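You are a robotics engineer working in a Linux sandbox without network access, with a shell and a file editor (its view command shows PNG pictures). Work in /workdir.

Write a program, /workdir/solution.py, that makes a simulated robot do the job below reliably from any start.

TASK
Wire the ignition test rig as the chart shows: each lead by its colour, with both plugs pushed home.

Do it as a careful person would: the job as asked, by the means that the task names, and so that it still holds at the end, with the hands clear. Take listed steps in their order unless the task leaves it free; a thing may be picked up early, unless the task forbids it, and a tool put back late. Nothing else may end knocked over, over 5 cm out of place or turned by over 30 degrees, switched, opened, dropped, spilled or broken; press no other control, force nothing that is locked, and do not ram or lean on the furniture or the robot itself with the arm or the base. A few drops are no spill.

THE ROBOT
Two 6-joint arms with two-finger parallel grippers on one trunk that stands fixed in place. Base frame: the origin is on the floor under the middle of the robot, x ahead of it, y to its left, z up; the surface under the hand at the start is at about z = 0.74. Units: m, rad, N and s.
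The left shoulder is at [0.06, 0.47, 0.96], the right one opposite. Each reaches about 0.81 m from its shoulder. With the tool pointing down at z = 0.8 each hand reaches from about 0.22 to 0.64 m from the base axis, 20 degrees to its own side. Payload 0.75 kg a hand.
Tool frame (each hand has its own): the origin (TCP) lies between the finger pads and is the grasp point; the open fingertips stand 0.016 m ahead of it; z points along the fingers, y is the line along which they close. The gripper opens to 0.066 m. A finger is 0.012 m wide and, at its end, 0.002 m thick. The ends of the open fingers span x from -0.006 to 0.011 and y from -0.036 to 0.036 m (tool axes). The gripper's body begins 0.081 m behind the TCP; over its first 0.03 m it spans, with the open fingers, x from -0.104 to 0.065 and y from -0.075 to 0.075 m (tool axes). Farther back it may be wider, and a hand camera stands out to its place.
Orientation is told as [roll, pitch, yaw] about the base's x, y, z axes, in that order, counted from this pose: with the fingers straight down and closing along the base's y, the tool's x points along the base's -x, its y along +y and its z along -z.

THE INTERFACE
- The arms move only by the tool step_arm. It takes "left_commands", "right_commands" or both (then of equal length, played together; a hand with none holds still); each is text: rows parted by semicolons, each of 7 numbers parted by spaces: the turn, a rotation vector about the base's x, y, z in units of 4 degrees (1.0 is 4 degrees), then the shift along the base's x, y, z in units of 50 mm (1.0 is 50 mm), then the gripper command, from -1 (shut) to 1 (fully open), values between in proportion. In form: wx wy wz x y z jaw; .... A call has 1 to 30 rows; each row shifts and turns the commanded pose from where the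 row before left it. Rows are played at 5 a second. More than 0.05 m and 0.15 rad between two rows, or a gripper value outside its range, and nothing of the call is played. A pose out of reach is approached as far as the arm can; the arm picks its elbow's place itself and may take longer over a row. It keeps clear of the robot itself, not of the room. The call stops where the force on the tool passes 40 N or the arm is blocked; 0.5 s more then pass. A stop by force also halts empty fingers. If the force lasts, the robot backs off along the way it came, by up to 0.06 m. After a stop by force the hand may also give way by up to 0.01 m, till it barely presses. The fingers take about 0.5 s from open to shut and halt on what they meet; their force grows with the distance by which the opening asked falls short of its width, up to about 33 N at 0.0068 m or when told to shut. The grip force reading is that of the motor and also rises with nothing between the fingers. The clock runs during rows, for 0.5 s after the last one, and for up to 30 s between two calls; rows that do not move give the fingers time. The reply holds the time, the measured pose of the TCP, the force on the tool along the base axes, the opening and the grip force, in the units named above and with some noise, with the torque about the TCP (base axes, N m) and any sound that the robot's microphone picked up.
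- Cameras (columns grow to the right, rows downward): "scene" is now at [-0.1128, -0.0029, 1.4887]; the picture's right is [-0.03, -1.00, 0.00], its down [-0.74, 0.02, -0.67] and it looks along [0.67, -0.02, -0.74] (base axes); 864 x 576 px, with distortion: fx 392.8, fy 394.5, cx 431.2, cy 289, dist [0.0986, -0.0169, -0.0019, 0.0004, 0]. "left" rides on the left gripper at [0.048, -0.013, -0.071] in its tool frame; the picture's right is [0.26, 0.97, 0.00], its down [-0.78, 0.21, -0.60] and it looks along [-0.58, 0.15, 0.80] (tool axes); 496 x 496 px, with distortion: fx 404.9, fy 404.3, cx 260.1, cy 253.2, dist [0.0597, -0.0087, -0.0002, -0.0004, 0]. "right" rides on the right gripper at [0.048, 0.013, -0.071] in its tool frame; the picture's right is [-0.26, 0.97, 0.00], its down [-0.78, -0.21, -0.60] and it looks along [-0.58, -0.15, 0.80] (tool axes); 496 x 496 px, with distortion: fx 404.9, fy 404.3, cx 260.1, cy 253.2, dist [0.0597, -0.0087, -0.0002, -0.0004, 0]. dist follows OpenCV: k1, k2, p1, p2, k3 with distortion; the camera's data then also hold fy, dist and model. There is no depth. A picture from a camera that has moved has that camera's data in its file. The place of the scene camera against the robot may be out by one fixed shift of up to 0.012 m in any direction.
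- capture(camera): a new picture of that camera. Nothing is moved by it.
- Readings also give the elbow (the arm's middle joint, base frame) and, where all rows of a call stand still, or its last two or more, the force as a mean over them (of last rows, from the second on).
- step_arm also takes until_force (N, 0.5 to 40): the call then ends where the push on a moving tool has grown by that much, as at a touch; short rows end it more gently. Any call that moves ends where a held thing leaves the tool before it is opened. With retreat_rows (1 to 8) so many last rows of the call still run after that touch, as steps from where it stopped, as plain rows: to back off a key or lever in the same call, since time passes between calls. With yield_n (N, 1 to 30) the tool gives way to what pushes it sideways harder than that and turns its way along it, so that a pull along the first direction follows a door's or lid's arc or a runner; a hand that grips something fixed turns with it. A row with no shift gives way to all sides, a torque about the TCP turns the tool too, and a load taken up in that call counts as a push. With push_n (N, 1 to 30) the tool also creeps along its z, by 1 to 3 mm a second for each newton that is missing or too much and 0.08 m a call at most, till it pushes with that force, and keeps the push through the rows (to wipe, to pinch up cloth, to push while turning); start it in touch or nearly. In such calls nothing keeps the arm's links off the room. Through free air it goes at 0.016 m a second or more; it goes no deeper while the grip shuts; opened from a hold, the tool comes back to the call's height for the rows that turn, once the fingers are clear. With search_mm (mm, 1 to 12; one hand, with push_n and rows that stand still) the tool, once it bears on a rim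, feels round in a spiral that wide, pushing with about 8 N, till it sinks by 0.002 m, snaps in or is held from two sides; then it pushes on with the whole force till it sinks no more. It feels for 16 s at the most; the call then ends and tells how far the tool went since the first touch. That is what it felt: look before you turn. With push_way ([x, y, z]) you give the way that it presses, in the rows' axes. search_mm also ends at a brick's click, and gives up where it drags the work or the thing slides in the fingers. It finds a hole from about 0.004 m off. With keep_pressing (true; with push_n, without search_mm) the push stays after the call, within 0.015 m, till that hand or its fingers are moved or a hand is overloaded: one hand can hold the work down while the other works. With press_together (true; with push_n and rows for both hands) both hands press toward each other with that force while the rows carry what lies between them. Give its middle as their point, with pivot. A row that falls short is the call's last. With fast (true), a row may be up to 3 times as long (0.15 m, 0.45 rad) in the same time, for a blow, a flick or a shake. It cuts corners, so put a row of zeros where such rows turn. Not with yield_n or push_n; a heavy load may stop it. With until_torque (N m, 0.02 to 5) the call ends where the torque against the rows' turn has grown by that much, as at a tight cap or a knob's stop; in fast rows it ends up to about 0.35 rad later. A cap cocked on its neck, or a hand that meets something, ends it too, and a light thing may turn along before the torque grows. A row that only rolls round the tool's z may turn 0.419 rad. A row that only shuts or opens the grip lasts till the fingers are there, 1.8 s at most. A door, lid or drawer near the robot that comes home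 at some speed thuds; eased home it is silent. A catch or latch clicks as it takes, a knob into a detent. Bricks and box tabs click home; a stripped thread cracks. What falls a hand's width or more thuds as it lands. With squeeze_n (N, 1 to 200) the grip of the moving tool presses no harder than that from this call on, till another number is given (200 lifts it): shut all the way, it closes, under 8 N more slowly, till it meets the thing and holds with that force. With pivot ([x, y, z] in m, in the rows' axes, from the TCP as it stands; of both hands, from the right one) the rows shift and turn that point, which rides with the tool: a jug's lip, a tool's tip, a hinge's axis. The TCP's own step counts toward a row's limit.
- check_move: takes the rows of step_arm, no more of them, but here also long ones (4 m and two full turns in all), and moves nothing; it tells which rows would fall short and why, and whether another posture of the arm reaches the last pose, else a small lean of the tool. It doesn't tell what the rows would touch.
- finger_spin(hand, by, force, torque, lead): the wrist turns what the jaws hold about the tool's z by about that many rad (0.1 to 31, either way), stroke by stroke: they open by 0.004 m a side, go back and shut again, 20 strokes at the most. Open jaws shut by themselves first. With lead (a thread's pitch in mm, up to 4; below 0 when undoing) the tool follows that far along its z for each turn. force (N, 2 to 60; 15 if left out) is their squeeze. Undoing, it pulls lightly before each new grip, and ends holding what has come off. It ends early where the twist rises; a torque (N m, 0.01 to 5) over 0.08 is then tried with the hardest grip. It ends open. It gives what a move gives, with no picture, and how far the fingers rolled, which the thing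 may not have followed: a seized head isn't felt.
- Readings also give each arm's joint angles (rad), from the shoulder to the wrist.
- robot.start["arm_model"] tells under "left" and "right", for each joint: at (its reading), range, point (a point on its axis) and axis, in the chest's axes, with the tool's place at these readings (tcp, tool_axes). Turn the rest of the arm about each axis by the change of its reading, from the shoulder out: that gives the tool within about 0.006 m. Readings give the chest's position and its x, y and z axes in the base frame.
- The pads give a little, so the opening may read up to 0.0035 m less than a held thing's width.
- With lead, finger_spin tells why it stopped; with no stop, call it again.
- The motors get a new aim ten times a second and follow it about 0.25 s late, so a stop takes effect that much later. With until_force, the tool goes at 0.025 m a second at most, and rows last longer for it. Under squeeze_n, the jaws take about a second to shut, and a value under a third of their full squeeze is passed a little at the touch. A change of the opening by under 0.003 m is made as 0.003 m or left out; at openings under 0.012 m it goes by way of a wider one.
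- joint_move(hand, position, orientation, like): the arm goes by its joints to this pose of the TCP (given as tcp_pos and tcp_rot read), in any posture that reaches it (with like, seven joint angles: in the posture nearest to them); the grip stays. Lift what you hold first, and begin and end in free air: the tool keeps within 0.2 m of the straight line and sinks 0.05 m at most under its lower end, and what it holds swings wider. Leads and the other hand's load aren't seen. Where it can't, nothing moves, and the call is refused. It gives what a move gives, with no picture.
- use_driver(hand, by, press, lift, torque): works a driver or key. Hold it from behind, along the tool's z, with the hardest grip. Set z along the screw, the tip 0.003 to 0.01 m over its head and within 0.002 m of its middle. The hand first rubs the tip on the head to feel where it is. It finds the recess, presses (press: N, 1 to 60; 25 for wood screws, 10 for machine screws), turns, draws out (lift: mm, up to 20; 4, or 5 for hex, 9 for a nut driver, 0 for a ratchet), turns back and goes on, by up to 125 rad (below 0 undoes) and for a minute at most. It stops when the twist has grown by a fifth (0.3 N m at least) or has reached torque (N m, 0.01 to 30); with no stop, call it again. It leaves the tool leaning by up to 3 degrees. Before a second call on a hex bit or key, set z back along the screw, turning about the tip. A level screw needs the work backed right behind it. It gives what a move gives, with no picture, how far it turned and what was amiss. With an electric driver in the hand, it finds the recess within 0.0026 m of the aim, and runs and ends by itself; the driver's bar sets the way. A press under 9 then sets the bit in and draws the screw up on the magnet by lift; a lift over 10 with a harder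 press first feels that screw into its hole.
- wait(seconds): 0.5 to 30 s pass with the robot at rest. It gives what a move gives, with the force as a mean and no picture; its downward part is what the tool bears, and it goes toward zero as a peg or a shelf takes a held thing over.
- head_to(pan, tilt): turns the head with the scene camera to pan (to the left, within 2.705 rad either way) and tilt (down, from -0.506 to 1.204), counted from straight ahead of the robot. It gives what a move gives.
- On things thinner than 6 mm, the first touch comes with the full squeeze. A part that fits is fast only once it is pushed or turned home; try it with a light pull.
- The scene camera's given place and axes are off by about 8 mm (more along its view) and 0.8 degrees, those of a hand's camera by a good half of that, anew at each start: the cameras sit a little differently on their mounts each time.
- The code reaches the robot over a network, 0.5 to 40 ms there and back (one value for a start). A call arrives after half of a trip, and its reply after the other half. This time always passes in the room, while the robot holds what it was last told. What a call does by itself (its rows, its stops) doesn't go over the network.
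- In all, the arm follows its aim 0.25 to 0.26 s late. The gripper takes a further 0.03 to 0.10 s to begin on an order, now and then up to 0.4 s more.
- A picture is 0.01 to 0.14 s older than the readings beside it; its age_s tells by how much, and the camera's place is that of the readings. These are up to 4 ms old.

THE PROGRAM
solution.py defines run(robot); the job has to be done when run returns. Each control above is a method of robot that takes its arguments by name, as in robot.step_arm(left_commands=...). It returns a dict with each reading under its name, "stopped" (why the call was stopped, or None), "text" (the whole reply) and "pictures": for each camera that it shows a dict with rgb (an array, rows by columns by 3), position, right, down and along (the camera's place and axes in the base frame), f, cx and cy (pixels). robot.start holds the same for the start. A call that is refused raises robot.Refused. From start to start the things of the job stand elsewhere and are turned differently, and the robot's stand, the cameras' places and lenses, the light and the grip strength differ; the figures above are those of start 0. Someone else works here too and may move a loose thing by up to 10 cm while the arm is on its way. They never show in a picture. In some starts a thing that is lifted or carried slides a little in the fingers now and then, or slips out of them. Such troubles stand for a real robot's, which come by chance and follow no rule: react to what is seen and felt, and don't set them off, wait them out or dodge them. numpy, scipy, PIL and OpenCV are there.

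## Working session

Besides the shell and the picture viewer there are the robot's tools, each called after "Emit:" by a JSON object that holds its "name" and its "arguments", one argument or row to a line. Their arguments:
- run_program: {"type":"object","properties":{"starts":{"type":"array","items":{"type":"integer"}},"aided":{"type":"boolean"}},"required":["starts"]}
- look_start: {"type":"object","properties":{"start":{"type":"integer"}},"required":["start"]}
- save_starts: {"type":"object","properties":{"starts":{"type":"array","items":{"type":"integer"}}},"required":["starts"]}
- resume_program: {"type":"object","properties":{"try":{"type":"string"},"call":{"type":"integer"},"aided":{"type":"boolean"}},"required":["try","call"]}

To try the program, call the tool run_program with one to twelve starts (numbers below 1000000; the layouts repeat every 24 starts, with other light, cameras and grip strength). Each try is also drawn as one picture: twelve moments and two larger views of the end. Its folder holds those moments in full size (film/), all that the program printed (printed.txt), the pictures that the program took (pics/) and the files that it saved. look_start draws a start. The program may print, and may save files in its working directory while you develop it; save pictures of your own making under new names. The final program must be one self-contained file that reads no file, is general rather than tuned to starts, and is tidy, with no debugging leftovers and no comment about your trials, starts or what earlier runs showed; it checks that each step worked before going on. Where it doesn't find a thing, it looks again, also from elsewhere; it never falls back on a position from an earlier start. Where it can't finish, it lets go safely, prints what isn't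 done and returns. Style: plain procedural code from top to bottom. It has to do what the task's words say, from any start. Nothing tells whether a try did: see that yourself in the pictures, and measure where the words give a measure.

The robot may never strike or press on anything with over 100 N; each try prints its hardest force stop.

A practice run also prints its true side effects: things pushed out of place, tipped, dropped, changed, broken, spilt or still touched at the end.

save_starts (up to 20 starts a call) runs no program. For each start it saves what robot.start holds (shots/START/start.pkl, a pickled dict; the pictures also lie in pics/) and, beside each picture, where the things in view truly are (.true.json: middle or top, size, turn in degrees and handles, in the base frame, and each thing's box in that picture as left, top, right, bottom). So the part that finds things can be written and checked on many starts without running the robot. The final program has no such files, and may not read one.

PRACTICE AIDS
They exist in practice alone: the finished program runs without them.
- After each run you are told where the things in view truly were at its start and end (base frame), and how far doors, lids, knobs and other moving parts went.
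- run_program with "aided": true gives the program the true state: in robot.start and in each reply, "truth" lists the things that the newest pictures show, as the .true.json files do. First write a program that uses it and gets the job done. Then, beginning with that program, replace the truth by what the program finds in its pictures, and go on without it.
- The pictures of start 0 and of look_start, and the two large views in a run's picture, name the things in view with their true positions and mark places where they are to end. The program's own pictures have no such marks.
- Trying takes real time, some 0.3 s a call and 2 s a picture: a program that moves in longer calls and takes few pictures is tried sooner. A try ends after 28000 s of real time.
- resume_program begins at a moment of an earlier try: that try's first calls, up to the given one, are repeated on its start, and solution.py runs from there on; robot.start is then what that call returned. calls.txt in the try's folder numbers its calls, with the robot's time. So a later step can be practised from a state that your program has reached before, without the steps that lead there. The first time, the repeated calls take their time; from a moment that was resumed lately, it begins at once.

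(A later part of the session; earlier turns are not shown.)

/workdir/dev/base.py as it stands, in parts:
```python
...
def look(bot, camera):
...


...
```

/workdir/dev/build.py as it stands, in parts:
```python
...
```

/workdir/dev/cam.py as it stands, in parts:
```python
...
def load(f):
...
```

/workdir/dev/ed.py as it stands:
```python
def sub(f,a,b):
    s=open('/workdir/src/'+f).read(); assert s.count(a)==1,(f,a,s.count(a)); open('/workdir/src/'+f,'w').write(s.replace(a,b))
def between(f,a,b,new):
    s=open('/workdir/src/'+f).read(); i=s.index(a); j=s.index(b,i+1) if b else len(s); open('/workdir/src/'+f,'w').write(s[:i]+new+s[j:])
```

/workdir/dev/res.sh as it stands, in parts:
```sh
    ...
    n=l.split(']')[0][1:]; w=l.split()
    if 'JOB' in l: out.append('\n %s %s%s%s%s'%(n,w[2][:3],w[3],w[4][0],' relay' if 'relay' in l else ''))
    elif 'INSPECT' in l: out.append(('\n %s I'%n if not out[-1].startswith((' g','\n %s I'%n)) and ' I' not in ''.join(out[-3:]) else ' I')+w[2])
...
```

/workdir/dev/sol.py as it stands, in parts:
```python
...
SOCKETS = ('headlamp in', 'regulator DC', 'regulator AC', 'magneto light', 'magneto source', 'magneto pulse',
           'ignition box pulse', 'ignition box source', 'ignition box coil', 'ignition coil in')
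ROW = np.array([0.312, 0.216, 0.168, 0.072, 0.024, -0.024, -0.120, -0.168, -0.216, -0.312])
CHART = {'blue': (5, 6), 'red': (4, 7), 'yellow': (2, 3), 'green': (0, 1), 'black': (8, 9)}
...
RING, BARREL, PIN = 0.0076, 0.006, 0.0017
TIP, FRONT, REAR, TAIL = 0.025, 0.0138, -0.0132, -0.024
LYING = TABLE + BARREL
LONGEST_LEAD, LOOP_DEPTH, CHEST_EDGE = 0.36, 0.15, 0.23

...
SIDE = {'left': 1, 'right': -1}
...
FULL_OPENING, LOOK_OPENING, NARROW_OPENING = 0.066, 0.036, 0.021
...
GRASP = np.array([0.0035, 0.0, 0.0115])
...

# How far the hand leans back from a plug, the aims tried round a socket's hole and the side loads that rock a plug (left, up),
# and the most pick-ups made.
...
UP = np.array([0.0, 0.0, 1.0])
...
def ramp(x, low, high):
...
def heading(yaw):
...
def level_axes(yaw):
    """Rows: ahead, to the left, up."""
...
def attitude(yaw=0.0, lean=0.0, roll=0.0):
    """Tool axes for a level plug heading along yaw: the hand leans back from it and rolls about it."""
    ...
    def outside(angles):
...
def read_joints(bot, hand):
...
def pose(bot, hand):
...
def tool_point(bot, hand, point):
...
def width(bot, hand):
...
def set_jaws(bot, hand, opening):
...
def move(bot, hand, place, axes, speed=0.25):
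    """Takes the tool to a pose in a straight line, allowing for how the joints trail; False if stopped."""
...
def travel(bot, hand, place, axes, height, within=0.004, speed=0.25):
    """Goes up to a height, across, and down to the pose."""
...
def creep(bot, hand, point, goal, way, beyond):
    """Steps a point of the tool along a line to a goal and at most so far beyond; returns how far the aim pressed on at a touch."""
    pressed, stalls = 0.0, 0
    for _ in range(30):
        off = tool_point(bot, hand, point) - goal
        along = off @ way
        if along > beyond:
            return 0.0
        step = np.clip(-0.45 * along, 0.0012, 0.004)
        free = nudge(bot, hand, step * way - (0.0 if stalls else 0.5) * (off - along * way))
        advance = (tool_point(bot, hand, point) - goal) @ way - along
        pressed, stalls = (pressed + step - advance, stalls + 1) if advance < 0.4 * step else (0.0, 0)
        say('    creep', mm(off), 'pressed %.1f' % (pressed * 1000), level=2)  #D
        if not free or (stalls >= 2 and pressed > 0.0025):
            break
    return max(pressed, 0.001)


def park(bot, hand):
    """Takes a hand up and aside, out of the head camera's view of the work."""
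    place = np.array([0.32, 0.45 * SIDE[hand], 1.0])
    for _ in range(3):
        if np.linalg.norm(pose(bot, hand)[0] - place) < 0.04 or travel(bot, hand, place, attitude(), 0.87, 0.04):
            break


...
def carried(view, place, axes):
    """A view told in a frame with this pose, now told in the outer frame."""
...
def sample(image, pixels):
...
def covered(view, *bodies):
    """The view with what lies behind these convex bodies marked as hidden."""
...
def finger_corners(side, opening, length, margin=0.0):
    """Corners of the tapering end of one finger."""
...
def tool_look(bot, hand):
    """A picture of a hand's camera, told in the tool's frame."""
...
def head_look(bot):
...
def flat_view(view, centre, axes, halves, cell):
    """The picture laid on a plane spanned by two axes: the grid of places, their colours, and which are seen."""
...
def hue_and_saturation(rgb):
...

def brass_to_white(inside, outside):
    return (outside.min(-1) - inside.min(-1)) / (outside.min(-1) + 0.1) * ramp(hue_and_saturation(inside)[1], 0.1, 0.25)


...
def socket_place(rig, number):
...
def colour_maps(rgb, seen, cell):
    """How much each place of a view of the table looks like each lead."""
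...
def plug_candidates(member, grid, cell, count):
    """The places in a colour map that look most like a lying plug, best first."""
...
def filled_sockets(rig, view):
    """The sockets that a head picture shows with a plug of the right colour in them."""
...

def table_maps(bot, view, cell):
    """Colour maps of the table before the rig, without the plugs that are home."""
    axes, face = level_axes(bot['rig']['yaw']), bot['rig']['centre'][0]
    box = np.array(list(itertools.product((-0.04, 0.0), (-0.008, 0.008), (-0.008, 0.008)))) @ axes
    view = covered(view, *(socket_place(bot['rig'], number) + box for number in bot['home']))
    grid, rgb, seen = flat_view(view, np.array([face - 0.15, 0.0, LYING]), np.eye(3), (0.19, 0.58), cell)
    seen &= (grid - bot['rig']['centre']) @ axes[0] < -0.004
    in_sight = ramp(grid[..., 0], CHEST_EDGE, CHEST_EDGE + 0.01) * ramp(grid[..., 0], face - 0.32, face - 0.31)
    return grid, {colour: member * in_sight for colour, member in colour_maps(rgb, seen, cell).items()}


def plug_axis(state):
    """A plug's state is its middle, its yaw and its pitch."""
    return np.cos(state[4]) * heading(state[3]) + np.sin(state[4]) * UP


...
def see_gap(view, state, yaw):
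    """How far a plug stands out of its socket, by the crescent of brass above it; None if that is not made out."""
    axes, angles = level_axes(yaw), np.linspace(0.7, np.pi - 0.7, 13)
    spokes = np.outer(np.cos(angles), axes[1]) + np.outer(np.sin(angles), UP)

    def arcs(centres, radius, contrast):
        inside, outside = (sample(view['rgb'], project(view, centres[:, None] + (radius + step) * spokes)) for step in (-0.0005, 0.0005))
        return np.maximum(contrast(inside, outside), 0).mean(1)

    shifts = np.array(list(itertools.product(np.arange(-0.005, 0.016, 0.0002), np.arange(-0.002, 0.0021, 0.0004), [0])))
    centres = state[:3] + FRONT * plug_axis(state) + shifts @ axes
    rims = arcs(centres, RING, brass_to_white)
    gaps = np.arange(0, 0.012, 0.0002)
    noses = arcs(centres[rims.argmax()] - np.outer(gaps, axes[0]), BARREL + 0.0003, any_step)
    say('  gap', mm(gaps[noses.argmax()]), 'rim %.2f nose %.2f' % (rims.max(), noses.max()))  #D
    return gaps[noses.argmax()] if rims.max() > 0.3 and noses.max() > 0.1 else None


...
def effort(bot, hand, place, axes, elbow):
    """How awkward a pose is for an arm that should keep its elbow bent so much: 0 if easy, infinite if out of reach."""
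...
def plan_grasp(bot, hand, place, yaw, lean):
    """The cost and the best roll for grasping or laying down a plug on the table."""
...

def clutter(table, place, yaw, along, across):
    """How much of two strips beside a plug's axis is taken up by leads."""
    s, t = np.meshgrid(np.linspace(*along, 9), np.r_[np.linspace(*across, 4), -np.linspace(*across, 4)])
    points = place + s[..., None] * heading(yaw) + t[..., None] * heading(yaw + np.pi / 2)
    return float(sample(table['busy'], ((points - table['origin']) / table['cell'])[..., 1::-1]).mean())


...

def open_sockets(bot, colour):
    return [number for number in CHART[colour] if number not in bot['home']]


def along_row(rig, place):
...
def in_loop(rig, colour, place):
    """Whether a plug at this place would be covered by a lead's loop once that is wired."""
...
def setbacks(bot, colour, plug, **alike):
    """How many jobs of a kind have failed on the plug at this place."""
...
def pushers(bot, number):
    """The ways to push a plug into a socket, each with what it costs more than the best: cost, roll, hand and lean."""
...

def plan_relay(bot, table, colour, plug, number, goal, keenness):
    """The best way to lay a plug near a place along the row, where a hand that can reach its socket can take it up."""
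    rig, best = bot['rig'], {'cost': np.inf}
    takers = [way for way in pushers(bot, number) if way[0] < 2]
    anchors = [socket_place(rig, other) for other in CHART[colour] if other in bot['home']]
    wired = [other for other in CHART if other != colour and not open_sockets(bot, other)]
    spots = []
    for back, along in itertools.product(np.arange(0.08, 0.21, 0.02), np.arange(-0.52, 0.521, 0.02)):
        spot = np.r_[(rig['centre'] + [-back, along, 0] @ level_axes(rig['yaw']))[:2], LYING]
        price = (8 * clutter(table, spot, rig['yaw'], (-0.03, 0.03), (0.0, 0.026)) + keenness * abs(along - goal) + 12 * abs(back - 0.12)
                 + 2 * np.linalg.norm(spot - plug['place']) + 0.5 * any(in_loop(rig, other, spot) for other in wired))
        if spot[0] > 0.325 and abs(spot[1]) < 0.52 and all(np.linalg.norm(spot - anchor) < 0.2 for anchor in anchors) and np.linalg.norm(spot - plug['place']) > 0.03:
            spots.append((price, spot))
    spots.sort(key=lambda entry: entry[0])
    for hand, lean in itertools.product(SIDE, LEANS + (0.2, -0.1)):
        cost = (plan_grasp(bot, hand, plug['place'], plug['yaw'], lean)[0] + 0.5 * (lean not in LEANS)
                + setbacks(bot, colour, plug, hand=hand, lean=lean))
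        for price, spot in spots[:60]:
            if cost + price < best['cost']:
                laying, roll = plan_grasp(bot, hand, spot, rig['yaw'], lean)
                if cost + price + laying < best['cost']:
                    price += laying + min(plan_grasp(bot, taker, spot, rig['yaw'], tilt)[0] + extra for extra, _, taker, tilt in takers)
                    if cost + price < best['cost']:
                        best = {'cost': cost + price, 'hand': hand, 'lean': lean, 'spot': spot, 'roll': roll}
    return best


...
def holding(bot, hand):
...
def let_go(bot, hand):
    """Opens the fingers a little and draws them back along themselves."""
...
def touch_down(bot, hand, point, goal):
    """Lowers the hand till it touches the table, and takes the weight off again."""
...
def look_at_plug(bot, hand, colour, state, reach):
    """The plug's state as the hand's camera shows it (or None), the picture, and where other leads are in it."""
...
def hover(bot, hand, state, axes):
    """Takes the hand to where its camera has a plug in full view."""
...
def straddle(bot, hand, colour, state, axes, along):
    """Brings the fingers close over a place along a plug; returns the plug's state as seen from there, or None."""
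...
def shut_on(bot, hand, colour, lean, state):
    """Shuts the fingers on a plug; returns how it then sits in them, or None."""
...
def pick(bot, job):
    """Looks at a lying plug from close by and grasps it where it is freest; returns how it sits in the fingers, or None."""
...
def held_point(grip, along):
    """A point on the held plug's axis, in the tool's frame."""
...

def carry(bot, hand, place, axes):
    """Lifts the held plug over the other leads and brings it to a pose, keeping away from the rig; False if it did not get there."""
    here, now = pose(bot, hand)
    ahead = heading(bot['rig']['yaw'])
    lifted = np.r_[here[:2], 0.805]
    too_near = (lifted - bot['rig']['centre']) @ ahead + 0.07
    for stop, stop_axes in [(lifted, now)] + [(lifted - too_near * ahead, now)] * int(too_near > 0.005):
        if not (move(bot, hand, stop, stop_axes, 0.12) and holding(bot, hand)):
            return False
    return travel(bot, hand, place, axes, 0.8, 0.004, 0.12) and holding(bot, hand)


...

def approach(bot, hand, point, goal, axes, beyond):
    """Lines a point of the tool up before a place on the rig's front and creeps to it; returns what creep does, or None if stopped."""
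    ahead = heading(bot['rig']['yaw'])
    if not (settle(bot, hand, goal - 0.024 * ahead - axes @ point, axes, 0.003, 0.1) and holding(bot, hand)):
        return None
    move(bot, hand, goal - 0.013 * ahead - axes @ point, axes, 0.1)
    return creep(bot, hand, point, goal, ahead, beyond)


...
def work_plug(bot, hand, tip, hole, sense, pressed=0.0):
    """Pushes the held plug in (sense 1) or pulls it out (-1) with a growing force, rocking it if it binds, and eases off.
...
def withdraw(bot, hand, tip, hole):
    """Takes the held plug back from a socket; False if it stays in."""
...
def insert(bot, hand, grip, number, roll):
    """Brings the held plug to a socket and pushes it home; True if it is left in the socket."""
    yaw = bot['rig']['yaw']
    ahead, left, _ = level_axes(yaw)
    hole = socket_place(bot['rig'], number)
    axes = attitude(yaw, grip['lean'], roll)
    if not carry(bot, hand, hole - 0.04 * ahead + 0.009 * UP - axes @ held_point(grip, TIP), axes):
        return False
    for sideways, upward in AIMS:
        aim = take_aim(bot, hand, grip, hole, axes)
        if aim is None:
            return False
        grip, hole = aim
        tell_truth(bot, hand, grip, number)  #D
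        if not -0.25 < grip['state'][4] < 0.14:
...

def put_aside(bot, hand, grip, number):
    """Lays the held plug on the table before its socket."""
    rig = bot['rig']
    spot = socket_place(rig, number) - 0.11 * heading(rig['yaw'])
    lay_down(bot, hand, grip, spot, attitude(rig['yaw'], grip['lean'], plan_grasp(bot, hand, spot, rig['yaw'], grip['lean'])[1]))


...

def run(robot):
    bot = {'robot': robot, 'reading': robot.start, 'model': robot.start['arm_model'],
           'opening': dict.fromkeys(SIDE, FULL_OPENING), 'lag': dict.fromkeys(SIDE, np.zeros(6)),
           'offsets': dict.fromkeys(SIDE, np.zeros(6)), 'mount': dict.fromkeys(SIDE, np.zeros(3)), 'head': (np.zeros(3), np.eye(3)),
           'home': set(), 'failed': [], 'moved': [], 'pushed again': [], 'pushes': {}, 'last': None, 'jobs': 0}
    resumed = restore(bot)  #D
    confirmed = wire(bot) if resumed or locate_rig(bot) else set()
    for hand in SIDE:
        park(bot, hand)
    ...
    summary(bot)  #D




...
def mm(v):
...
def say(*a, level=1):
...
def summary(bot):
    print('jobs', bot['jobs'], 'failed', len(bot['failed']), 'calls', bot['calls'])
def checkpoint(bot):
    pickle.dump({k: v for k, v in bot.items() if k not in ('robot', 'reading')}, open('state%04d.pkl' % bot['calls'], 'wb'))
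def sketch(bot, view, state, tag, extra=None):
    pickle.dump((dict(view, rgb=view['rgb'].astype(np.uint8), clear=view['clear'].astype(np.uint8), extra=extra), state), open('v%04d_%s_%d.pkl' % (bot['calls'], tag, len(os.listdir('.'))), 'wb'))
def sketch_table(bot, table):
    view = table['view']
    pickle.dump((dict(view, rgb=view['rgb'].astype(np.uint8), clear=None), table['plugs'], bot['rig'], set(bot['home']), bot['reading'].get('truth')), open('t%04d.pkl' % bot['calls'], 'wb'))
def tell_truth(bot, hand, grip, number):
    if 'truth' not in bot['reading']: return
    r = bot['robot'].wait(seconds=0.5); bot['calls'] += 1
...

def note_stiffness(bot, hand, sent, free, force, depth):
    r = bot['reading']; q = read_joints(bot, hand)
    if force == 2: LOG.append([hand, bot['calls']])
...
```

View /workdir/dev/a.png

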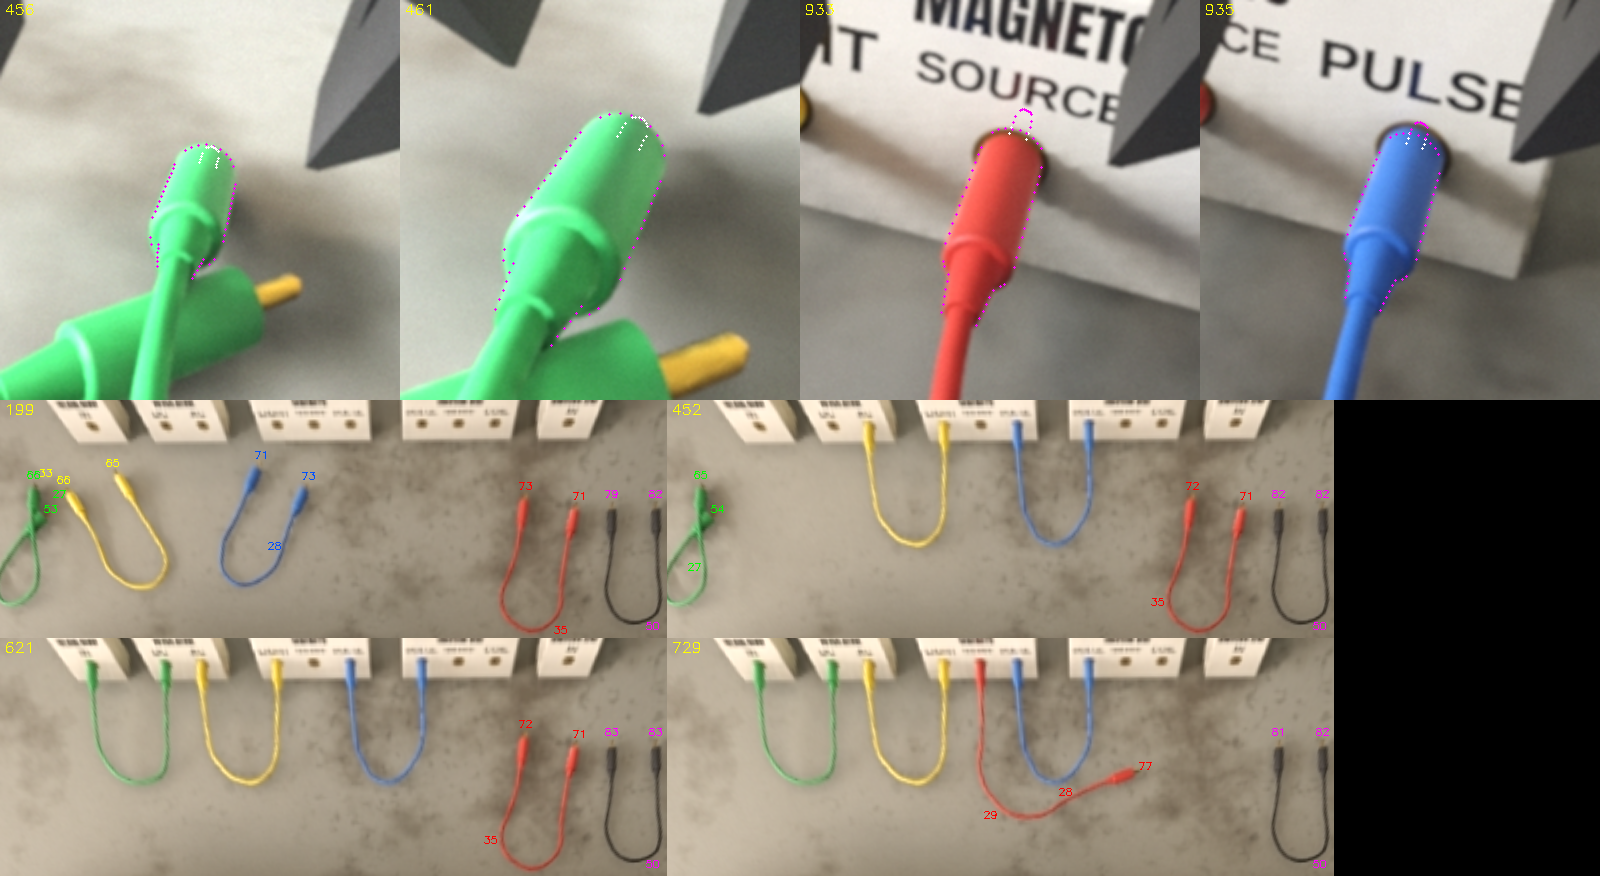

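```bash
cd /workdir; grep -h -E "STOP|   text" runs/*/log.txt | sed 's/^\[[0-9]*\] *//; s/[-0-9.]\+/N/g' | cut -c1-130 | sort | uniq -c | sort -rn | head -20; grep -h "held share" runs/024*/log.txt runs/026*/log.txt | sed 's/[][,]/ /g' | awk '{d=$5-$11; if (d>2.5||d<-2.5||$9>0.1||$9<-0.1) print}' | head -30
```

```text
   1300 text ['stops so far: N, the hardest at N N']
     97 text ['heard: snap']
     23 STOP left stopped in row N (left hand): the force on the tool passed its limit at N N (the readings are from after the stop); the 
     10 STOP right stopped in row N (right hand): the arm was blocked; the commanded pose is now the measured one [N, N, N] [N, N, N]
      7 STOP right stopped in row N (right hand): the force on the tool passed its limit at N N (the readings are from after the stop); th
      7 STOP left stopped in row N (left hand): the arm was blocked; the commanded pose is now the measured one [N, N, N] [N, N, N]
      3 text ['heard: pop']
      2 text ['heard: snap', 'stops so far: N, the hardest at N N']
 442    held share 0.62  -1.6  -0.3  -11.8   -0.008 -0.188  expected  2.4  0.0  -13.3    0.    -0.001 
 473    held share 0.67  -8.1  -0.2  -12.9   -0.01 -0.62  expected  -1.6  -0.3  -11.8   -0.008 -0.188 
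 503    held share 0.83  -9.1  -0.1  -12.2   -0.003 -0.642  expected  -8.1  -0.2  -12.9   -0.01 -0.62 
 536    held share 0.64  -10.7  -0.3  -10.9   -0.015 -0.701  expected  -9.1  -0.1  -12.2   -0.003 -0.642 
 602    held share 0.56  3.2  0.1  -13.8   -0.009 -0.116  expected  4.1  0.0  -12.1    0.    -0.016 
 632    held share 0.59  -6.0  -0.2  -12.8   -0.015 -0.518  expected  3.2  0.1  -13.8   -0.009 -0.116 
 662    held share 0.90  -10.5  0.7  -9.3   -0.032 -0.546  expected  -6.0  -0.2  -12.8   -0.015 -0.518 
 691    held share 0.78  -12.9  1.1  -8.4   -0.047 -0.522  expected  -10.5  0.7  -9.3   -0.032 -0.546 
 1052    held share 0.31  -0.6  0.6  -9.6   -0.046  0.192  expected  3.3  0.0  -12.0   0.    0.004 
 1082    held share 0.18  -1.9  0.2  -7.4   -0.016  0.197  expected  3.3  0.0  -12.0   0.    0.004 
 1141    held share 0.60  12.6  0.7  -4.4   -0.044 -0.241  expected  4.0  0.3  -8.7   -0.032 -0.027 
 1309    held share 0.50  -0.5  -0.5  -10.4    0.022 -0.208  expected  0.3  0.0  -13.4   0.    0.002 
 1340    held share 0.72  -3.8  -1.3  -10.9    0.029 -0.547  expected  -0.5  -0.5  -10.4    0.022 -0.208 
 1371    held share 0.49  -11.3  -1.1  -6.9    0.018 -0.583  expected  -3.8  -1.3  -10.9    0.029 -0.547 
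 1401    held share 0.67  -9.4  -1.1  -7.3   -0.006 -0.561  expected  -11.3  -1.1  -6.9    0.018 -0.583 
 1556    held share 0.56  -0.4  0.3  -12.6    0.007 -0.158  expected  1.9  0.0  -12.1    0.    -0.007 
 1586    held share 0.79  -6.7  -0.1  -13.1   -0.009 -0.522  expected  -0.4  0.3  -12.6    0.007 -0.158 
 1616    held share 0.76  -9.3  0.3  -11.2   -0.013 -0.557  expected  -6.7  -0.1  -13.1   -0.009 -0.522 
 1645    held share 0.74  -11.6  0.5  -10.3   -0.038 -0.542  expected  -9.3  0.3  -11.2   -0.013 -0.557 
 1711    held share 0.66  1.1  -0.2  -14.3   -0.016 -0.112  expected  1.8  0.0  -13.4    0.    -0.012 
 1740    held share 0.68  0.2  -0.1  -14.2   -0.023 -0.142  expected  1.1  -0.2  -14.3   -0.016 -0.112 
 1772    held share 0.63  1.0  -0.3  -14.4   -0.022 -0.123  expected  0.2  -0.1  -14.2   -0.023 -0.142 
 1801    held share 0.63  0.6  -0.3  -14.3   -0.022 -0.11   expected  1.0  -0.3  -14.4   -0.022 -0.123 
 1883    held share 0.84  -0.2  -0.3  -13.6   -0.006 -0.101  expected  0.7  0.0  -13.5   0.    0.001 
 1912    held share 0.77  0.0  -0.5  -14.0   -0.018 -0.101  expected  -0.2  -0.3  -13.6   -0.006 -0.101 
 2042    held share 0.73  -0.9  -0.2  -11.9   -0.005 -0.121  expected  2.6  0.0  -12.1    0.    -0.016 
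 973    held share 0.82  -2.2  -0.2  -14.9   0.005 0.056  expected  1.2  0.0  -14.6    0.    -0.008 
 603    held share 0.71  -0.1  -0.1  -14.4   -0.006 -0.211  expected  0.6  0.0  -12.2    0.    -0.006 
 631    held share 0.67  -1.7  0.1  -18.8   -0.002 -0.275  expected  -0.1  -0.1  -14.4   -0.006 -0.211 
 663    held share 0.63  -1.5  0.0  -19.7    0.004 -0.282  expected  -1.7  0.1  -18.8   -0.002 -0.275 
```

```bash
cd /workdir; cp -r src src_026; cd dev; cat > p12.py <<'EOF'
from ed import *
# constants
sub('s0.py',"LONGEST_LEAD, LOOP_DEPTH, CHEST_EDGE = 0.36, 0.15, 0.23","LONGEST_LEAD, LOOP_DEPTH, LEAD_WIDTH, CHEST_EDGE = 0.36, 0.15, 0.08, 0.23")
between('s0.py',"# How far the hand leans back","UP = np","""# The way down that lays a hanging lead in a U: ahead of the held plug's spot, towards the other plug, and above.
LAYING = np.array([(0.04, 0.025, 0.33), (0.04, 0.025, 0.26), (-0.05, 0.025, 0.17), (-0.05, 0.0, 0.1)])

# How far the hand leans back from a plug, the aims tried round a socket's hole and the side loads that rock a plug (left, up).
LEANS = (0.45, 0.58)
AIMS = ((0, 0), (0, 0), (0, 0.0015), (0, -0.0015))
ROCKING = ((0, -1), (0, -1), (0.5, -0.7), (0.6, 0), (0.5, 0.7), (0, 1), (0, 1), (-0.5, 0.7), (-0.6, 0), (-0.5, -0.7), (0, 0))
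MOST_JOBS, MOST_SETBACKS, MOST_HOISTS = 50, 24, 5

""")
sub('s1.py',"np.array([0.32, 0.45 * SIDE[hand], 1.0])","np.array([0.32, 0.5 * SIDE[hand], 1.0])")
sub('s1.py',"        if not free or (stalls >= 2 and pressed > 0.0025):","        if not free or (stalls >= 2 and pressed > 0.0025) or (stalls and bot['reading'][hand + '_force'] @ way < -25):")
sub('s1.py',"'pressed %.1f' % (pressed * 1000), level=2)","'pressed %.1f' % (pressed * 1000), 'force %.0f' % (bot['reading'][hand + '_force'] @ way), level=2)")
between('s2.py',"def brass_to_white",None,'''def dark_to_white(inside, outside):
    return (outside.min(-1) - inside.min(-1)) / (outside.min(-1) + 0.1)


def brass_to_white(inside, outside):
    return dark_to_white(inside, outside) * ramp(hue_and_saturation(inside)[1], 0.1, 0.25)


''')
sub('s4.py',"rims = arcs(centres, RING, brass_to_white)","rims = arcs(centres, RING, dark_to_white)")
between('s4.py',"def table_maps","def plug_axis",'''def table_maps(bot, view, cell):
    """Colour maps of the table before the rig, without the plugs that are home."""
    centre, axes = bot['rig']['centre'], level_axes(bot['rig']['yaw'])
    box = np.array(list(itertools.product((-0.04, 0.0), (-0.008, 0.008), (-0.008, 0.008)))) @ axes
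    view = covered(view, *(socket_place(bot['rig'], number) + box for number in bot['home']))
    grid, rgb, seen = flat_view(view, np.r_[centre[:2] - [0.15, 0], LYING], np.eye(3), (0.19, 0.61), cell)
    seen &= (grid - centre) @ axes[0] < -0.004
    on_table = (grid[..., 0] > max(CHEST_EDGE, centre[0] - 0.32)) & (np.abs(grid[..., 1]) < 0.68)
    return grid, {colour: member * on_table for colour, member in colour_maps(rgb, seen, cell).items()}


''')
between('s5.py',"def clutter","def open_sockets",'''def clutter(table, place, yaw, along, across, ignored=None):
    """How much of two strips beside a plug's axis is taken up by leads."""
    offsets = np.arange(*across, 0.002)
    s, t = np.meshgrid(np.arange(*along, 0.002), np.r_[offsets, -offsets])
    points = place + s[..., None] * heading(yaw) + t[..., None] * heading(yaw + np.pi / 2)
    return float(sample(table['busy'][ignored], ((points - table['origin']) / table['cell'])[..., 1::-1]).mean())


def looks_from_above(bot):
    """Pictures of the whole table from the hands' cameras."""
    views = []
    for hand, side in SIDE.items():
        set_jaws(bot, hand, FULL_OPENING)
        for aside in (0.15, 0.3, 0.45):
            if travel(bot, hand, np.array([0.34, aside * side, 1.03]), attitude(0, -0.3), 0.9, 0.02):
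                view = covered(tool_look(bot, hand), *(finger_corners(finger, FULL_OPENING, 0.07, 0.004) for finger in (1, -1)))
                views.append(carried(view, *pose(bot, hand)))
        park(bot, hand)
    return views


def look_at_table(bot, again):
    """Notes which sockets are filled, where the loose plugs are and what room the leads take up; if again, from the hands."""
    cell, view = 0.0015, head_look(bot)
    bot['home'] = filled_sockets(bot['rig'], view)
    grids, looks = zip(*(table_maps(bot, each, cell) for each in again and looks_from_above(bot) or [view]))
    maps = {colour: np.max([look[colour] for look in looks], axis=0).astype(np.float32) for colour in CHART}
    bot['table'] = {'plugs': {colour: plug_candidates(maps[colour], grids[0], cell, 5) for colour in CHART if open_sockets(bot, colour)},
                    'busy': {ignored: np.max([maps[colour] for colour in CHART if colour != ignored], axis=0) for ignored in [None, *CHART]},
                    'origin': grids[0][0, 0], 'cell': cell}
    sketch_table(bot, view, maps if again else None)  #D


''')
between('s5.py',"def plan_relay",None,'''def free_spots(bot, colour, goal, twin):
    """Spots for a plug near a place along the row, each with a price, cheapest first.

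    With twin 1 or -1 they are for a hoisted lead, whose other plug comes down to the left or the right."""
    rig, axes, spots = bot['rig'], level_axes(bot['rig']['yaw']), []
    anchors = [socket_place(rig, number) for number in CHART[colour] if number in bot['home'] and not twin]
    wired = [other for other in CHART if other != colour and not open_sockets(bot, other)]
    for back, along in itertools.product(np.arange(0.08, 0.21, 0.02), np.arange(-0.54, 0.541, 0.02)):
        spot = np.r_[(rig['centre'] + [-back, along, 0] @ axes)[:2], LYING]
        if spot[0] > 0.33 and abs(spot[1]) < 0.63 and back > 0.11 * abs(twin) and all(np.linalg.norm(spot - anchor) < 0.2 for anchor in anchors):
            middle = spot + twin * LEAD_WIDTH / 2 * axes[1]
            taken = (80 * clutter(bot['table'], middle, rig['yaw'], (-0.14, 0.03), (0.001, 0.06), colour) if twin else
                     8 * clutter(bot['table'], spot, rig['yaw'], (-0.03, 0.03), (0.001, 0.026)))
            spots.append((taken + (25 if twin else 3) * abs(along_row(rig, middle) - goal) + 12 * abs(back - 0.12)
                          + 0.5 * any(in_loop(rig, other, spot) for other in wired), spot))
    return sorted(spots, key=lambda entry: entry[0])[:120]


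def plan_laying(bot, hand, lean, number, spots, twin, limit=np.inf):
    """The best of these spots for a hand to lay a plug on, so that one that reaches its socket can take it up; None if over the limit."""
    yaw, best = bot['rig']['yaw'], None
    takers = [way for way in pushers(bot, number) if way[0] < 2]
    for price, spot in spots:
        if price >= limit:
            break
        cost, roll = plan_grasp(bot, hand, spot, yaw, lean)
        if price + cost < limit:
            cost += price + min(plan_grasp(bot, taker, spot, yaw, tilt)[0] + extra for extra, _, taker, tilt in takers)
            cost += effort(bot, hand, spot + LAYING[0], attitude(yaw, lean, roll), 0.6) if twin else 0
            if cost < limit:
                best, limit = {'cost': cost, 'spot': spot, 'roll': roll, 'twin': twin}, cost
    return best


def plan_relay(bot, colour, plug, number, goal, twin):
    """The best way to take a plug, or with twin its whole lead, to another spot on the table."""
    spots, best = free_spots(bot, colour, goal, twin), {'cost': np.inf}
    for hand, lean in itertools.product(SIDE, LEANS + (0.2, -0.1)):
        cost = (plan_grasp(bot, hand, plug['place'], plug['yaw'], lean)[0] + 0.5 * (lean not in LEANS)
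                + setbacks(bot, colour, plug, hand=hand, lean=lean))
        laying = cost < best['cost'] and plan_laying(bot, hand, lean, number, spots, twin, best['cost'] - cost)
        if laying:
            best = dict(laying, cost=cost + laying['cost'], hand=hand, lean=lean)
    return best


def plan_job(bot, colour, plug, number):
    """The cheapest way to get a plug into a socket, or else nearer to it."""
    best = {'cost': np.inf}
    for cost, roll, hand, lean in pushers(bot, number):
        if cost < best['cost']:
            cost += plan_grasp(bot, hand, plug['place'], plug['yaw'], lean)[0] + setbacks(bot, colour, plug, hand=hand, lean=lean)
            if cost < best['cost']:
                best = {'cost': cost, 'hand': hand, 'lean': lean, 'roll': roll}
    if best['cost'] > 3:
        relay = plan_relay(bot, colour, plug, number, ROW[number], 0)
        if relay['cost'] + 2 < best['cost'] and np.linalg.norm(relay['spot'] - plug['place']) > 0.015:
            return dict(relay, cost=relay['cost'] + 2)
    return best


def loose_plugs(bot, colour):
    """The likeliest places of a lead's loose plugs from left to right, each with the side on which its loose twin lies."""
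    def merit(plugs):
        ends = [plug['place'] for plug in plugs] + [socket_place(bot['rig'], number) for number in CHART[colour] if number in bot['home']]
        return (sum(plug['score'] - 0.15 * setbacks(bot, colour, plug, unseen=True) for plug in plugs)
                - (np.linalg.norm(ends[0] - ends[-1]) > LONGEST_LEAD))

    found, wanted = bot['table']['plugs'].get(colour), len(open_sockets(bot, colour))
    if not found:
        return []
    plugs = sorted(max(itertools.combinations(found, min(len(found), wanted)), key=merit), key=lambda plug: -plug['place'][1])
    return [dict(plug, twin=(wanted - 1) * (1 if (twin['place'] - plug['place']) @ heading(plug['yaw'] + np.pi / 2) > 0 else -1))
            for plug, twin in zip(plugs, plugs[::-1])]


def waiting_place(bot, loose, colour):
    """Where along the row a loose lead is best kept, clear of the loose leads of inner sockets; and whether it lies among those."""
    sockets = ROW[list(CHART[colour])]
    side = np.sign(sockets.mean())
    inner = [other for other in list(CHART)[:list(CHART).index(colour)] if open_sockets(bot, other)]
    taken = [along for other in inner for along in [*ROW[list(CHART[other])], *(along_row(bot['rig'], plug['place']) for plug in loose[other])]]
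    edge = min(max([side * along for along in taken], default=-np.inf), 0.39)
    astray = any(side * along_row(bot['rig'], plug['place']) < edge + 0.02 for plug in loose[colour])
    return side * max(edge + 0.105, side * sockets.mean()), astray


def choose_job(bot):
    """The next plug to take. The leads are first put in the order of their sockets, so that no loop comes to lie on a loose plug."""
    rig, options = bot['rig'], []
    loose = {colour: loose_plugs(bot, colour) for colour in CHART}
    trouble = {id(plug): 8 * clutter(bot['table'], plug['place'], plug['yaw'], (-0.008, 0.009), (0.010, 0.017)) + 6 * ramp(plug['score'], 0.6, 0.2)
               + 2 * setbacks(bot, colour, plug) - 2 * (colour == bot['last']) for colour in CHART for plug in loose[colour]}
    for rank, (colour, plugs) in enumerate(loose.items()):
        sockets, hoists = open_sockets(bot, colour), bot['hoisted'].count(colour)
        bot['waiting'][colour], astray = waiting_place(bot, loose, colour)
        awkward = any(plug['score'] < 0.45 or (rig['centre'] - plug['place']) @ heading(rig['yaw']) < 0.04 for plug in plugs)
        if len(sockets) == 2 and hoists < MOST_HOISTS and (astray or bot['strikes'][colour] >= 2 or (awkward and hoists < 2)):
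            options += [(trouble[id(plug)] - 12 - 2 * min(rank, 3), colour, plug, sockets[plug['twin'] > 0], True) for plug in plugs]
        buried = sum(in_loop(rig, colour, plug['place']) for other in CHART if other != colour for plug in loose[other])
        for plug, number in zip(plugs, sockets) if len(plugs) == 2 else itertools.product(plugs, sockets):
            cost = trouble[id(plug)]
            if len(sockets) == 2:
                towards_partner = (ROW[number] - along_row(rig, plug['place'])) * (1 if number == sockets[1] else -1)
                cost += 1 + 0.5 * rank + 4 * buried + 4 * ramp(towards_partner, 0.02, 0.1)
            options.append((cost, colour, plug, number, False))
    best = {'cost': np.inf}
    for cost, colour, plug, number, whole in sorted(options, key=lambda option: option[0]):
        if cost < best['cost']:
            job = plan_relay(bot, colour, plug, number, bot['waiting'][colour], plug['twin']) if whole else plan_job(bot, colour, plug, number)
            job.update(cost=job['cost'] + cost, colour=colour, plug=plug, socket=number)
            say('  option', colour, number, mm(plug['place']), 'yaw %.2f score %.2f base %.2f job %.2f' % (plug['yaw'], plug['score'], cost, job['cost'] - cost), job.get('hand'), mm(job['spot']) if 'spot' in job else '', whole and mm(bot['waiting'][colour]), level=2)  #D
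            best = min(best, job, key=lambda option: option['cost'])
    return best if best['cost'] < np.inf else None


''')
between('s6.py',"def carry","def approach",'''def lift_off(bot, hand):
    """Lifts the held plug over the other leads and draws it away from the rig; False if it was stopped or lost."""
    here, now = pose(bot, hand)
    ahead = heading(bot['rig']['yaw'])
    lifted = np.r_[here[:2], 0.805]
    too_near = (lifted - bot['rig']['centre']) @ ahead + 0.07
    stops = [lifted] + [lifted - too_near * ahead] * int(too_near > 0.005)
    return holding(bot, hand) and all(move(bot, hand, stop, now, 0.12) and holding(bot, hand) for stop in stops)


def carry(bot, hand, place, axes):
    return travel(bot, hand, place, axes, 0.8, 0.004, 0.12) and holding(bot, hand)


def hoist(bot, hand, spot, axes, twin):
    """Lifts a lead off the table altogether, takes it over a spot and lowers it in a U; False if it was stopped or lost."""
    way = spot + LAYING * [1, twin, 1] @ level_axes(bot['rig']['yaw'])
    tops = np.linspace(np.r_[pose(bot, hand)[0][:2], way[0, 2]], way[0], 11)
    top = next((top for top in tops if effort(bot, hand, top, axes, 0.7) < 1), way[0])
    return all(move(bot, hand, stop, axes, 0.12) and holding(bot, hand) for stop in [top, *way])


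def lay_down(bot, hand, grip, laying):
    """Takes the held plug to a spot on the table, or else lowers it where it is, and lets go; False if it did not get there."""
    middle, arrived = held_point(grip, 0), lift_off(bot, hand) and laying is not None
    if arrived:
        spot, twin, axes = laying['spot'], laying['twin'], attitude(bot['rig']['yaw'], grip['lean'], laying['roll'])
        bot['hoisted'] += [grip['colour']] * abs(twin)
        arrived = (not twin or hoist(bot, hand, spot, axes, twin)) and carry(bot, hand, spot + 0.015 * UP - axes @ middle, axes)
    if holding(bot, hand):
        if not arrived:
            spot, axes = np.r_[tool_point(bot, hand, middle)[:2], LYING], pose(bot, hand)[1]
            move(bot, hand, spot + 0.02 * UP - axes @ middle, axes, 0.1)
        touch_down(bot, hand, middle, spot)
    let_go(bot, hand)
    return arrived


''')
sub('s6.py',"    if not carry(bot, hand, hole - 0.04 * ahead + 0.009 * UP - axes @ held_point(grip, TIP), axes):","    if not (lift_off(bot, hand) and carry(bot, hand, hole - 0.04 * ahead + 0.009 * UP - axes @ held_point(grip, TIP), axes)):")
between('s6.py',"def put_aside","def run(",'''def put_aside(bot, hand, grip, number, twin):
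    """Lays the held plug, or with twin its whole lead, on a free part of the table; False if it did not get there."""
    spots = free_spots(bot, grip['colour'], bot['waiting'][grip['colour']] if twin else ROW[number], twin)
    return lay_down(bot, hand, grip, plan_laying(bot, hand, grip['lean'], number, spots, twin))


def do_job(bot, job):
    """Takes a plug to its socket, or to the spot where it is to wait; True if that worked."""
    hand = job['hand']
    grip = pick(bot, job)
    if grip is None:
        return False
    if 'spot' in job:
        return lay_down(bot, hand, grip, job)
    if 0.009 < width(bot, hand) < 0.0112 and insert(bot, hand, grip, job['socket'], job['roll']):
        let_go(bot, hand)
        return True
    put_aside(bot, hand, grip, job['socket'], job['plug']['twin'])
    return False


def look_at_seated(bot, number):
    """Brings a hand over the plug in a socket; returns the hand, its lean and axes, the plug's state and the picture, or None."""
    rig = bot['rig']
    _, roll, hand, lean = pushers(bot, number)[0]
    park(bot, 'left' if hand == 'right' else 'right')
    axes = attitude(rig['yaw'], lean, roll)
    seated = np.r_[socket_place(rig, number) - FRONT * heading(rig['yaw']), rig['yaw'], 0.0]
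    say('INSPECT', number, COLOURS[number], hand)  #D
    if not hover(bot, hand, seated, axes):
        return None
    state, view, _ = look_at_plug(bot, hand, COLOURS[number], seated, 0.014)
    return None if state is None else {'hand': hand, 'lean': lean, 'axes': axes, 'state': state, 'view': view}


def rework(bot, number, sight, take_out):
    """Grasps the plug in a socket and pushes it again, or takes it out and lays it aside; True if it is out."""
    hand, colour = sight['hand'], COLOURS[number]
    state = straddle(bot, hand, colour, sight['state'], sight['axes'], 0.0)
    if state is None:
        return False
    creep(bot, hand, GRASP, state[:3], -UP, -0.0005)
    grip = shut_on(bot, hand, colour, sight['lean'], state)
    if grip is None:
        return False
    tip = held_point(grip, TIP)
    hole = tool_point(bot, hand, tip) - 0.009 * heading(bot['rig']['yaw'])
    if take_out and withdraw(bot, hand, tip, hole):
        bot['home'].remove(number)
        put_aside(bot, hand, grip, number, (len(open_sockets(bot, colour)) - 1) * (1 if number == max(CHART[colour]) else -1))
        return True
    work_plug(bot, hand, tip, hole, 1)
    let_go(bot, hand)
    return False


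def inspect(bot, number):
    """Looks closely at a plug in its socket; True if it is home. Else it is pushed again or, if that has not helped, taken out."""
    sight = look_at_seated(bot, number)
    if sight is None:
        return False
    gap = see_gap(sight['view'], sight['state'], bot['rig']['yaw'])
    if gap is not None and gap < 0.0009:
        return True
    bot['pushed again'].append(number)
    rework(bot, number, sight, gap is not None and bot['pushed again'].count(number) % 3 == 0)
    return False


def take_step(bot):
    """Does the next job; returns its lead and whether it worked. A lead whose last plug can't be had is taken out and laid afresh."""
    job = choose_job(bot)
    for number in bot['home']:
        colour = COLOURS[number]
        if open_sockets(bot, colour) and bot['strikes'][colour] % 4 == 3:
            say('JOB', colour, number, 'unplug')  #D
            sight = look_at_seated(bot, number)
            return colour, sight is not None and rework(bot, number, sight, True)
    if job is None:
        return min((colour for colour in CHART if open_sockets(bot, colour)), key=bot['strikes'].get), False
    say('JOB', job['colour'], job['socket'], job['hand'], 'lean', job['lean'], 'roll', job['roll'], 'from', mm(job['plug']['place']), 'yaw %.2f score %.2f' % (job['plug']['yaw'], job['plug']['score']), 'cost %.1f' % job['cost'], '%s to %s' % ('hoist' if job['twin'] else 'relay', mm(job['spot'])) if 'spot' in job else '')  #D
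    done = do_job(bot, job)
    if not done:
        bot['failed'].append(job)
    return job['colour'], done


def wire(bot):
    """Seats plug after plug; returns the sockets whose plugs were at last seen to be home."""
    jobs, failures = 0, 0
    for _ in range(6):
        while True:
            checkpoint(bot)  #D
            look_at_table(bot, bot['strikes'].get(bot['last'], 0) % 4 == 2)
            if len(bot['home']) == len(SOCKETS) or failures >= MOST_SETBACKS or jobs >= MOST_JOBS:
                break
            bot['last'], done = take_step(bot)
            bot['strikes'][bot['last']] = 0 if done else bot['strikes'][bot['last']] + 1
            jobs, failures = jobs + 1, failures + (not done)
            say('' if done else 'SETBACK')  #D
        filled = set(bot['home'])
        confirmed = {number for number in sorted(filled) if inspect(bot, number)}
        if confirmed == filled:
            break
    return confirmed


''')
sub('s6.py',"'home': set(), 'failed': [], 'moved': [], 'pushed again': [], 'pushes': {}, 'last': None, 'jobs': 0}","'home': set(), 'failed': [], 'hoisted': [], 'pushed again': [], 'strikes': dict.fromkeys(CHART, 0), 'last': None,\n           'waiting': {}, 'pushes': {}}")
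sub('s0.py',"HUES = ","COLOURS = {number: colour for colour, numbers in CHART.items() for number in numbers}\nHUES = ")
between('dbg.py',"def sketch_table","def tell_truth","""def sketch_table(bot, view, maps):
    pickle.dump((dict(view, rgb=view['rgb'].astype(np.uint8), clear=None), bot['table']['plugs'], bot['rig'], set(bot['home']), bot['reading'].get('truth')), open('t%04d.pkl' % bot['calls'], 'wb'))
    if maps: cv2.imwrite('m%04d.png' % bot['calls'], (255 * np.clip(sum(maps[c][..., None] * np.array(k) for c, k in zip(CHART, ((1, .3, 0), (0, 0, 1), (0, 1, 1), (0, 1, 0), (1, 1, 1)))), 0, 1))[::-1, ::-1].astype(np.uint8))
""")
sub('dbg.py',"'jobs', bot['jobs'], ","")
sub('dbg.py',"not in ('robot', 'reading')}","not in ('robot', 'reading', 'table')}")
between('dbg.py',"    r = bot['reading']; q = read_joints(bot, hand)",None,"    pass\n")
EOF
python3 p12.py; cd ..; sed -i "s/' relay' if 'relay' in l else ''/' relay' if 'relay' in l else ' hoist' if 'hoist' in l else ''/" dev/res.sh; python3 dev/build.py
cat > dev/t31.py <<'EOF'
# plan the first move on saved first head views
import sys,pickle,glob,time; sys.path.insert(0,'/workdir/dev')
import sol; from sol import *
sol.say=lambda *a,**k:print('    ',*a); sol.sketch_table=lambda *a:None
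for r in sorted(glob.glob('/workdir/runs/02[46]*')):
    st=pickle.load(open(sorted(glob.glob(r+'/state*'))[0],'rb')); st.update(reading={'chest position':[0,0,0.96]},hoisted=[],pushes={},strikes=dict.fromkeys(CHART,0),waiting={})
    v=pickle.load(open(sorted(glob.glob(r+'/t*.pkl'))[0],'rb'))[0]; v['rgb']=v['rgb'].astype(np.float32); v['clear']=np.ones(v['rgb'].shape[:2],np.float32)
    sol.head_look=lambda b:v
    t=time.time(); look_at_table(st,False); t1=time.time(); job=choose_job(st); print(r[14:],mm(st['rig']['centre']),job['colour'],job['hand'],job['lean'],job['roll'],mm(job.get('spot',0)),job.get('twin'),'%.1f %.1f s'%(t1-t,time.time()-t1))
EOF
python3 dev/t31.py | cut -c1-200; python3 -m pyflakes solution.py 2>&1 | head
```

```text
       option black 9 [392.1, -223.6, 746.0] yaw 0.00 score 0.66 base -18.00 job 0.43 right [344.3, -508.7, 746.0] -425.5
       option green 0 [368.1, 16.4, 746.0] yaw -0.13 score 0.73 base -17.98 job 0.23 left [354.7, 391.3, 746.0] 390.8
       option black 8 [390.6, -153.1, 746.0] yaw 0.00 score 0.70 base -17.84 job 0.44 right [345.3, -428.7, 746.0] -425.5
024_start12 [469.6, -50.1, 766.0] green left 0.58 0 [354.7, 391.3, 746.0] -1 3.3 0.4 s
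       option black 8 [385.6, -48.6, 746.0] yaw 0.00 score 0.81 base -18.00 job 0.64 right [390.1, -352.7, 746.0] -387.1
       option black 9 [390.1, -117.6, 746.0] yaw 0.13 score 0.86 base -18.00 job 1.04 right [389.5, -432.7, 746.0] -387.1
       option green 0 [394.6, 200.4, 746.0] yaw 0.26 score 0.73 base -17.99 job 0.09 left [395.9, 467.3, 746.0] 416.5
       option green 1 [414.1, 132.9, 746.0] yaw 0.26 score 0.74 base -17.98 job 0.61 left [395.3, 387.3, 746.0] 416.5
024_start24 [512.6, 6.4, 766.0] green left 0.58 0 [395.9, 467.3, 746.0] -1 3.2 1.5 s
       option black 8 [425.2, -4.6, 746.0] yaw -0.26 score 0.92 base -18.00 job 0.35 right [442.1, -324.4, 746.0] -421.9
       option black 9 [402.7, -70.6, 746.0] yaw -0.26 score 0.91 base -18.00 job 0.82 right [421.6, -404.3, 746.0] -421.9
       option green 1 [492.7, 199.4, 746.0] yaw 0.00 score 0.72 base -17.98 job 1.00 left [445.9, 355.6, 746.0] 352.7
       option green 0 [494.2, 265.4, 746.0] yaw 0.00 score 0.78 base -17.93 job 0.70 left [406.4, 455.8, 746.0] 352.7
024_start33 [564.2, 54.9, 766.0] black right 0.58 0 [442.1, -324.4, 746.0] -1 3.1 2.4 s
       option black 9 [459.2, -154.0, 746.0] yaw 0.13 score 0.89 base -18.00 job 0.54 right [401.9, -344.9, 746.0] -313.5
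       option black 8 [450.2, -85.0, 746.0] yaw 0.13 score 0.68 base -17.99 job 0.23 right [399.9, -264.9, 746.0] -313.5
       option green 1 [433.7, 161.0, 746.0] yaw 0.00 score 0.77 base -17.93 job 0.68 left [382.0, 434.8, 746.0] 453.6
       option green 0 [435.2, 231.5, 746.0] yaw 0.00 score 0.74 base -17.85 job 0.16 left [380.0, 514.8, 746.0] 453.6
024_start7 [512.7, 18.0, 766.0] black right 0.58 0 [399.9, -264.9, 746.0] -1 3.2 0.6 s
       option black 8 [452.0, 104.1, 746.0] yaw 0.00 score 0.60 base -17.98 job 6.75 left [386.2, -9.6, 746.0] -427.9
       option green 1 [351.5, 131.1, 746.0] yaw 0.00 score 0.71 base -17.94 job 0.56 left [383.2, 530.4, 746.0] 458.5
       option black 9 [456.5, 32.1, 746.0] yaw -0.13 score 0.56 base -17.47 job 0.74 right [388.1, -349.6, 746.0] -427.9
026_start1 [505.5, 111.1, 766.0] green left 0.58 0 [383.2, 530.4, 746.0] 1 3.1 0.9 s
       option black 9 [388.2, -222.0, 746.0] yaw 0.00 score 0.71 base -18.00 job 0.40 right [345.1, -508.6, 746.0] -424.0
       option green 0 [368.7, 18.0, 746.0] yaw -0.13 score 0.75 base -17.99 job 0.20 left [355.2, 391.3, 746.0] 393.9
       option black 8 [392.7, -153.0, 746.0] yaw 0.00 score 0.77 base -17.89 job 0.40 right [346.0, -428.7, 746.0] -424.0
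026_start12 [470.2, -50.0, 766.0] green left 0.58 0 [355.2, 391.3, 746.0] -1 3.2 0.4 s
       option black 8 [424.6, -94.0, 746.0] yaw 0.13 score 0.81 base -18.00 job 0.06 right [395.6, -269.3, 746.0] -320.2
       option black 9 [426.1, -166.0, 746.0] yaw 0.00 score 0.79 base -18.00 job 0.31 right [396.4, -349.2, 746.0] -320.2
026_start16 [512.6, 12.0, 766.0] black right 0.58 0 [395.6, -269.3, 746.0] -1 3.3 0.3 s
       option black 8 [421.5, -3.4, 746.0] yaw -0.26 score 0.92 base -18.00 job 0.35 right [440.9, -324.5, 746.0] -422.0
       option black 9 [403.5, -70.9, 746.0] yaw -0.26 score 0.92 base -18.00 job 0.82 right [420.3, -404.4, 746.0] -422.0
       option green 1 [493.5, 199.1, 746.0] yaw 0.00 score 0.72 base -17.98 job 1.03 left [445.6, 355.5, 746.0] 354.1
       option green 0 [493.5, 265.1, 746.0] yaw 0.00 score 0.78 base -17.83 job 0.65 left [406.3, 455.7, 746.0] 354.1
026_start33 [563.5, 54.6, 766.0] black right 0.58 0 [440.9, -324.5, 746.0] -1 3.2 2.4 s
python3.13: No module named pyflakes
```

```bash
cd /workdir/dev; cat > p13.py <<'EOF'
from ed import *
sub('s5.py',"""    grids, looks = zip(*(table_maps(bot, each, cell) for each in again and looks_from_above(bot) or [view]))
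""","""    views = looks_from_above(bot) if again else []
    grids, looks = zip(*(table_maps(bot, each, cell) for each in views or [view]))
""")
between('s5.py',"    trouble = {id(plug)","    for rank","")
sub('s5.py',"(trouble[id(plug)] - 12 - 2 * min(rank, 3), colour","(trouble(bot, colour, plug) - 12 - 2 * min(rank, 3), colour")
sub('s5.py',"cost = trouble[id(plug)]","cost = trouble(bot, colour, plug)")
sub('s5.py',"def waiting_place",'''def trouble(bot, colour, plug):
    """How much speaks against taking this plug next."""
    return (8 * clutter(bot['table'], plug['place'], plug['yaw'], (-0.008, 0.009), (0.010, 0.017)) + 6 * ramp(plug['score'], 0.6, 0.2)
            + 2 * setbacks(bot, colour, plug) - 2 * (colour == bot['last']))


def waiting_place''')
EOF
python3 p13.py; cd ..; ls runs/026_start16/state09*; python3 dev/build.py runs/026_start16/state0965.pkl 2>&1 | tail -1
```

```text
runs/026_start16/state0903.pkl
runs/026_start16/state0963.pkl
runs/026_start16/state0966.pkl
runs/026_start16/state0971.pkl
runs/026_start16/state0977.pkl
runs/026_start16/state0980.pkl
runs/026_start16/state0984.pkl
runs/026_start16/state0988.pkl
runs/026_start16/state0989.pkl
runs/026_start16/state0993.pkl
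FileNotFoundError: [Errno 2] No such file or directory: 'runs/026_start16/state0965.pkl'
```

```bash
cd /workdir; python3 dev/build.py runs/026_start16/state0966.pkl; sed -n '964,968p' runs/026_start16/calls.txt
```

```text
964 983.2 s step_arm
965 985.8 s step_arm
966 985.8 s capture
967 986.7 s capture
968 988.8 s step_arm
```

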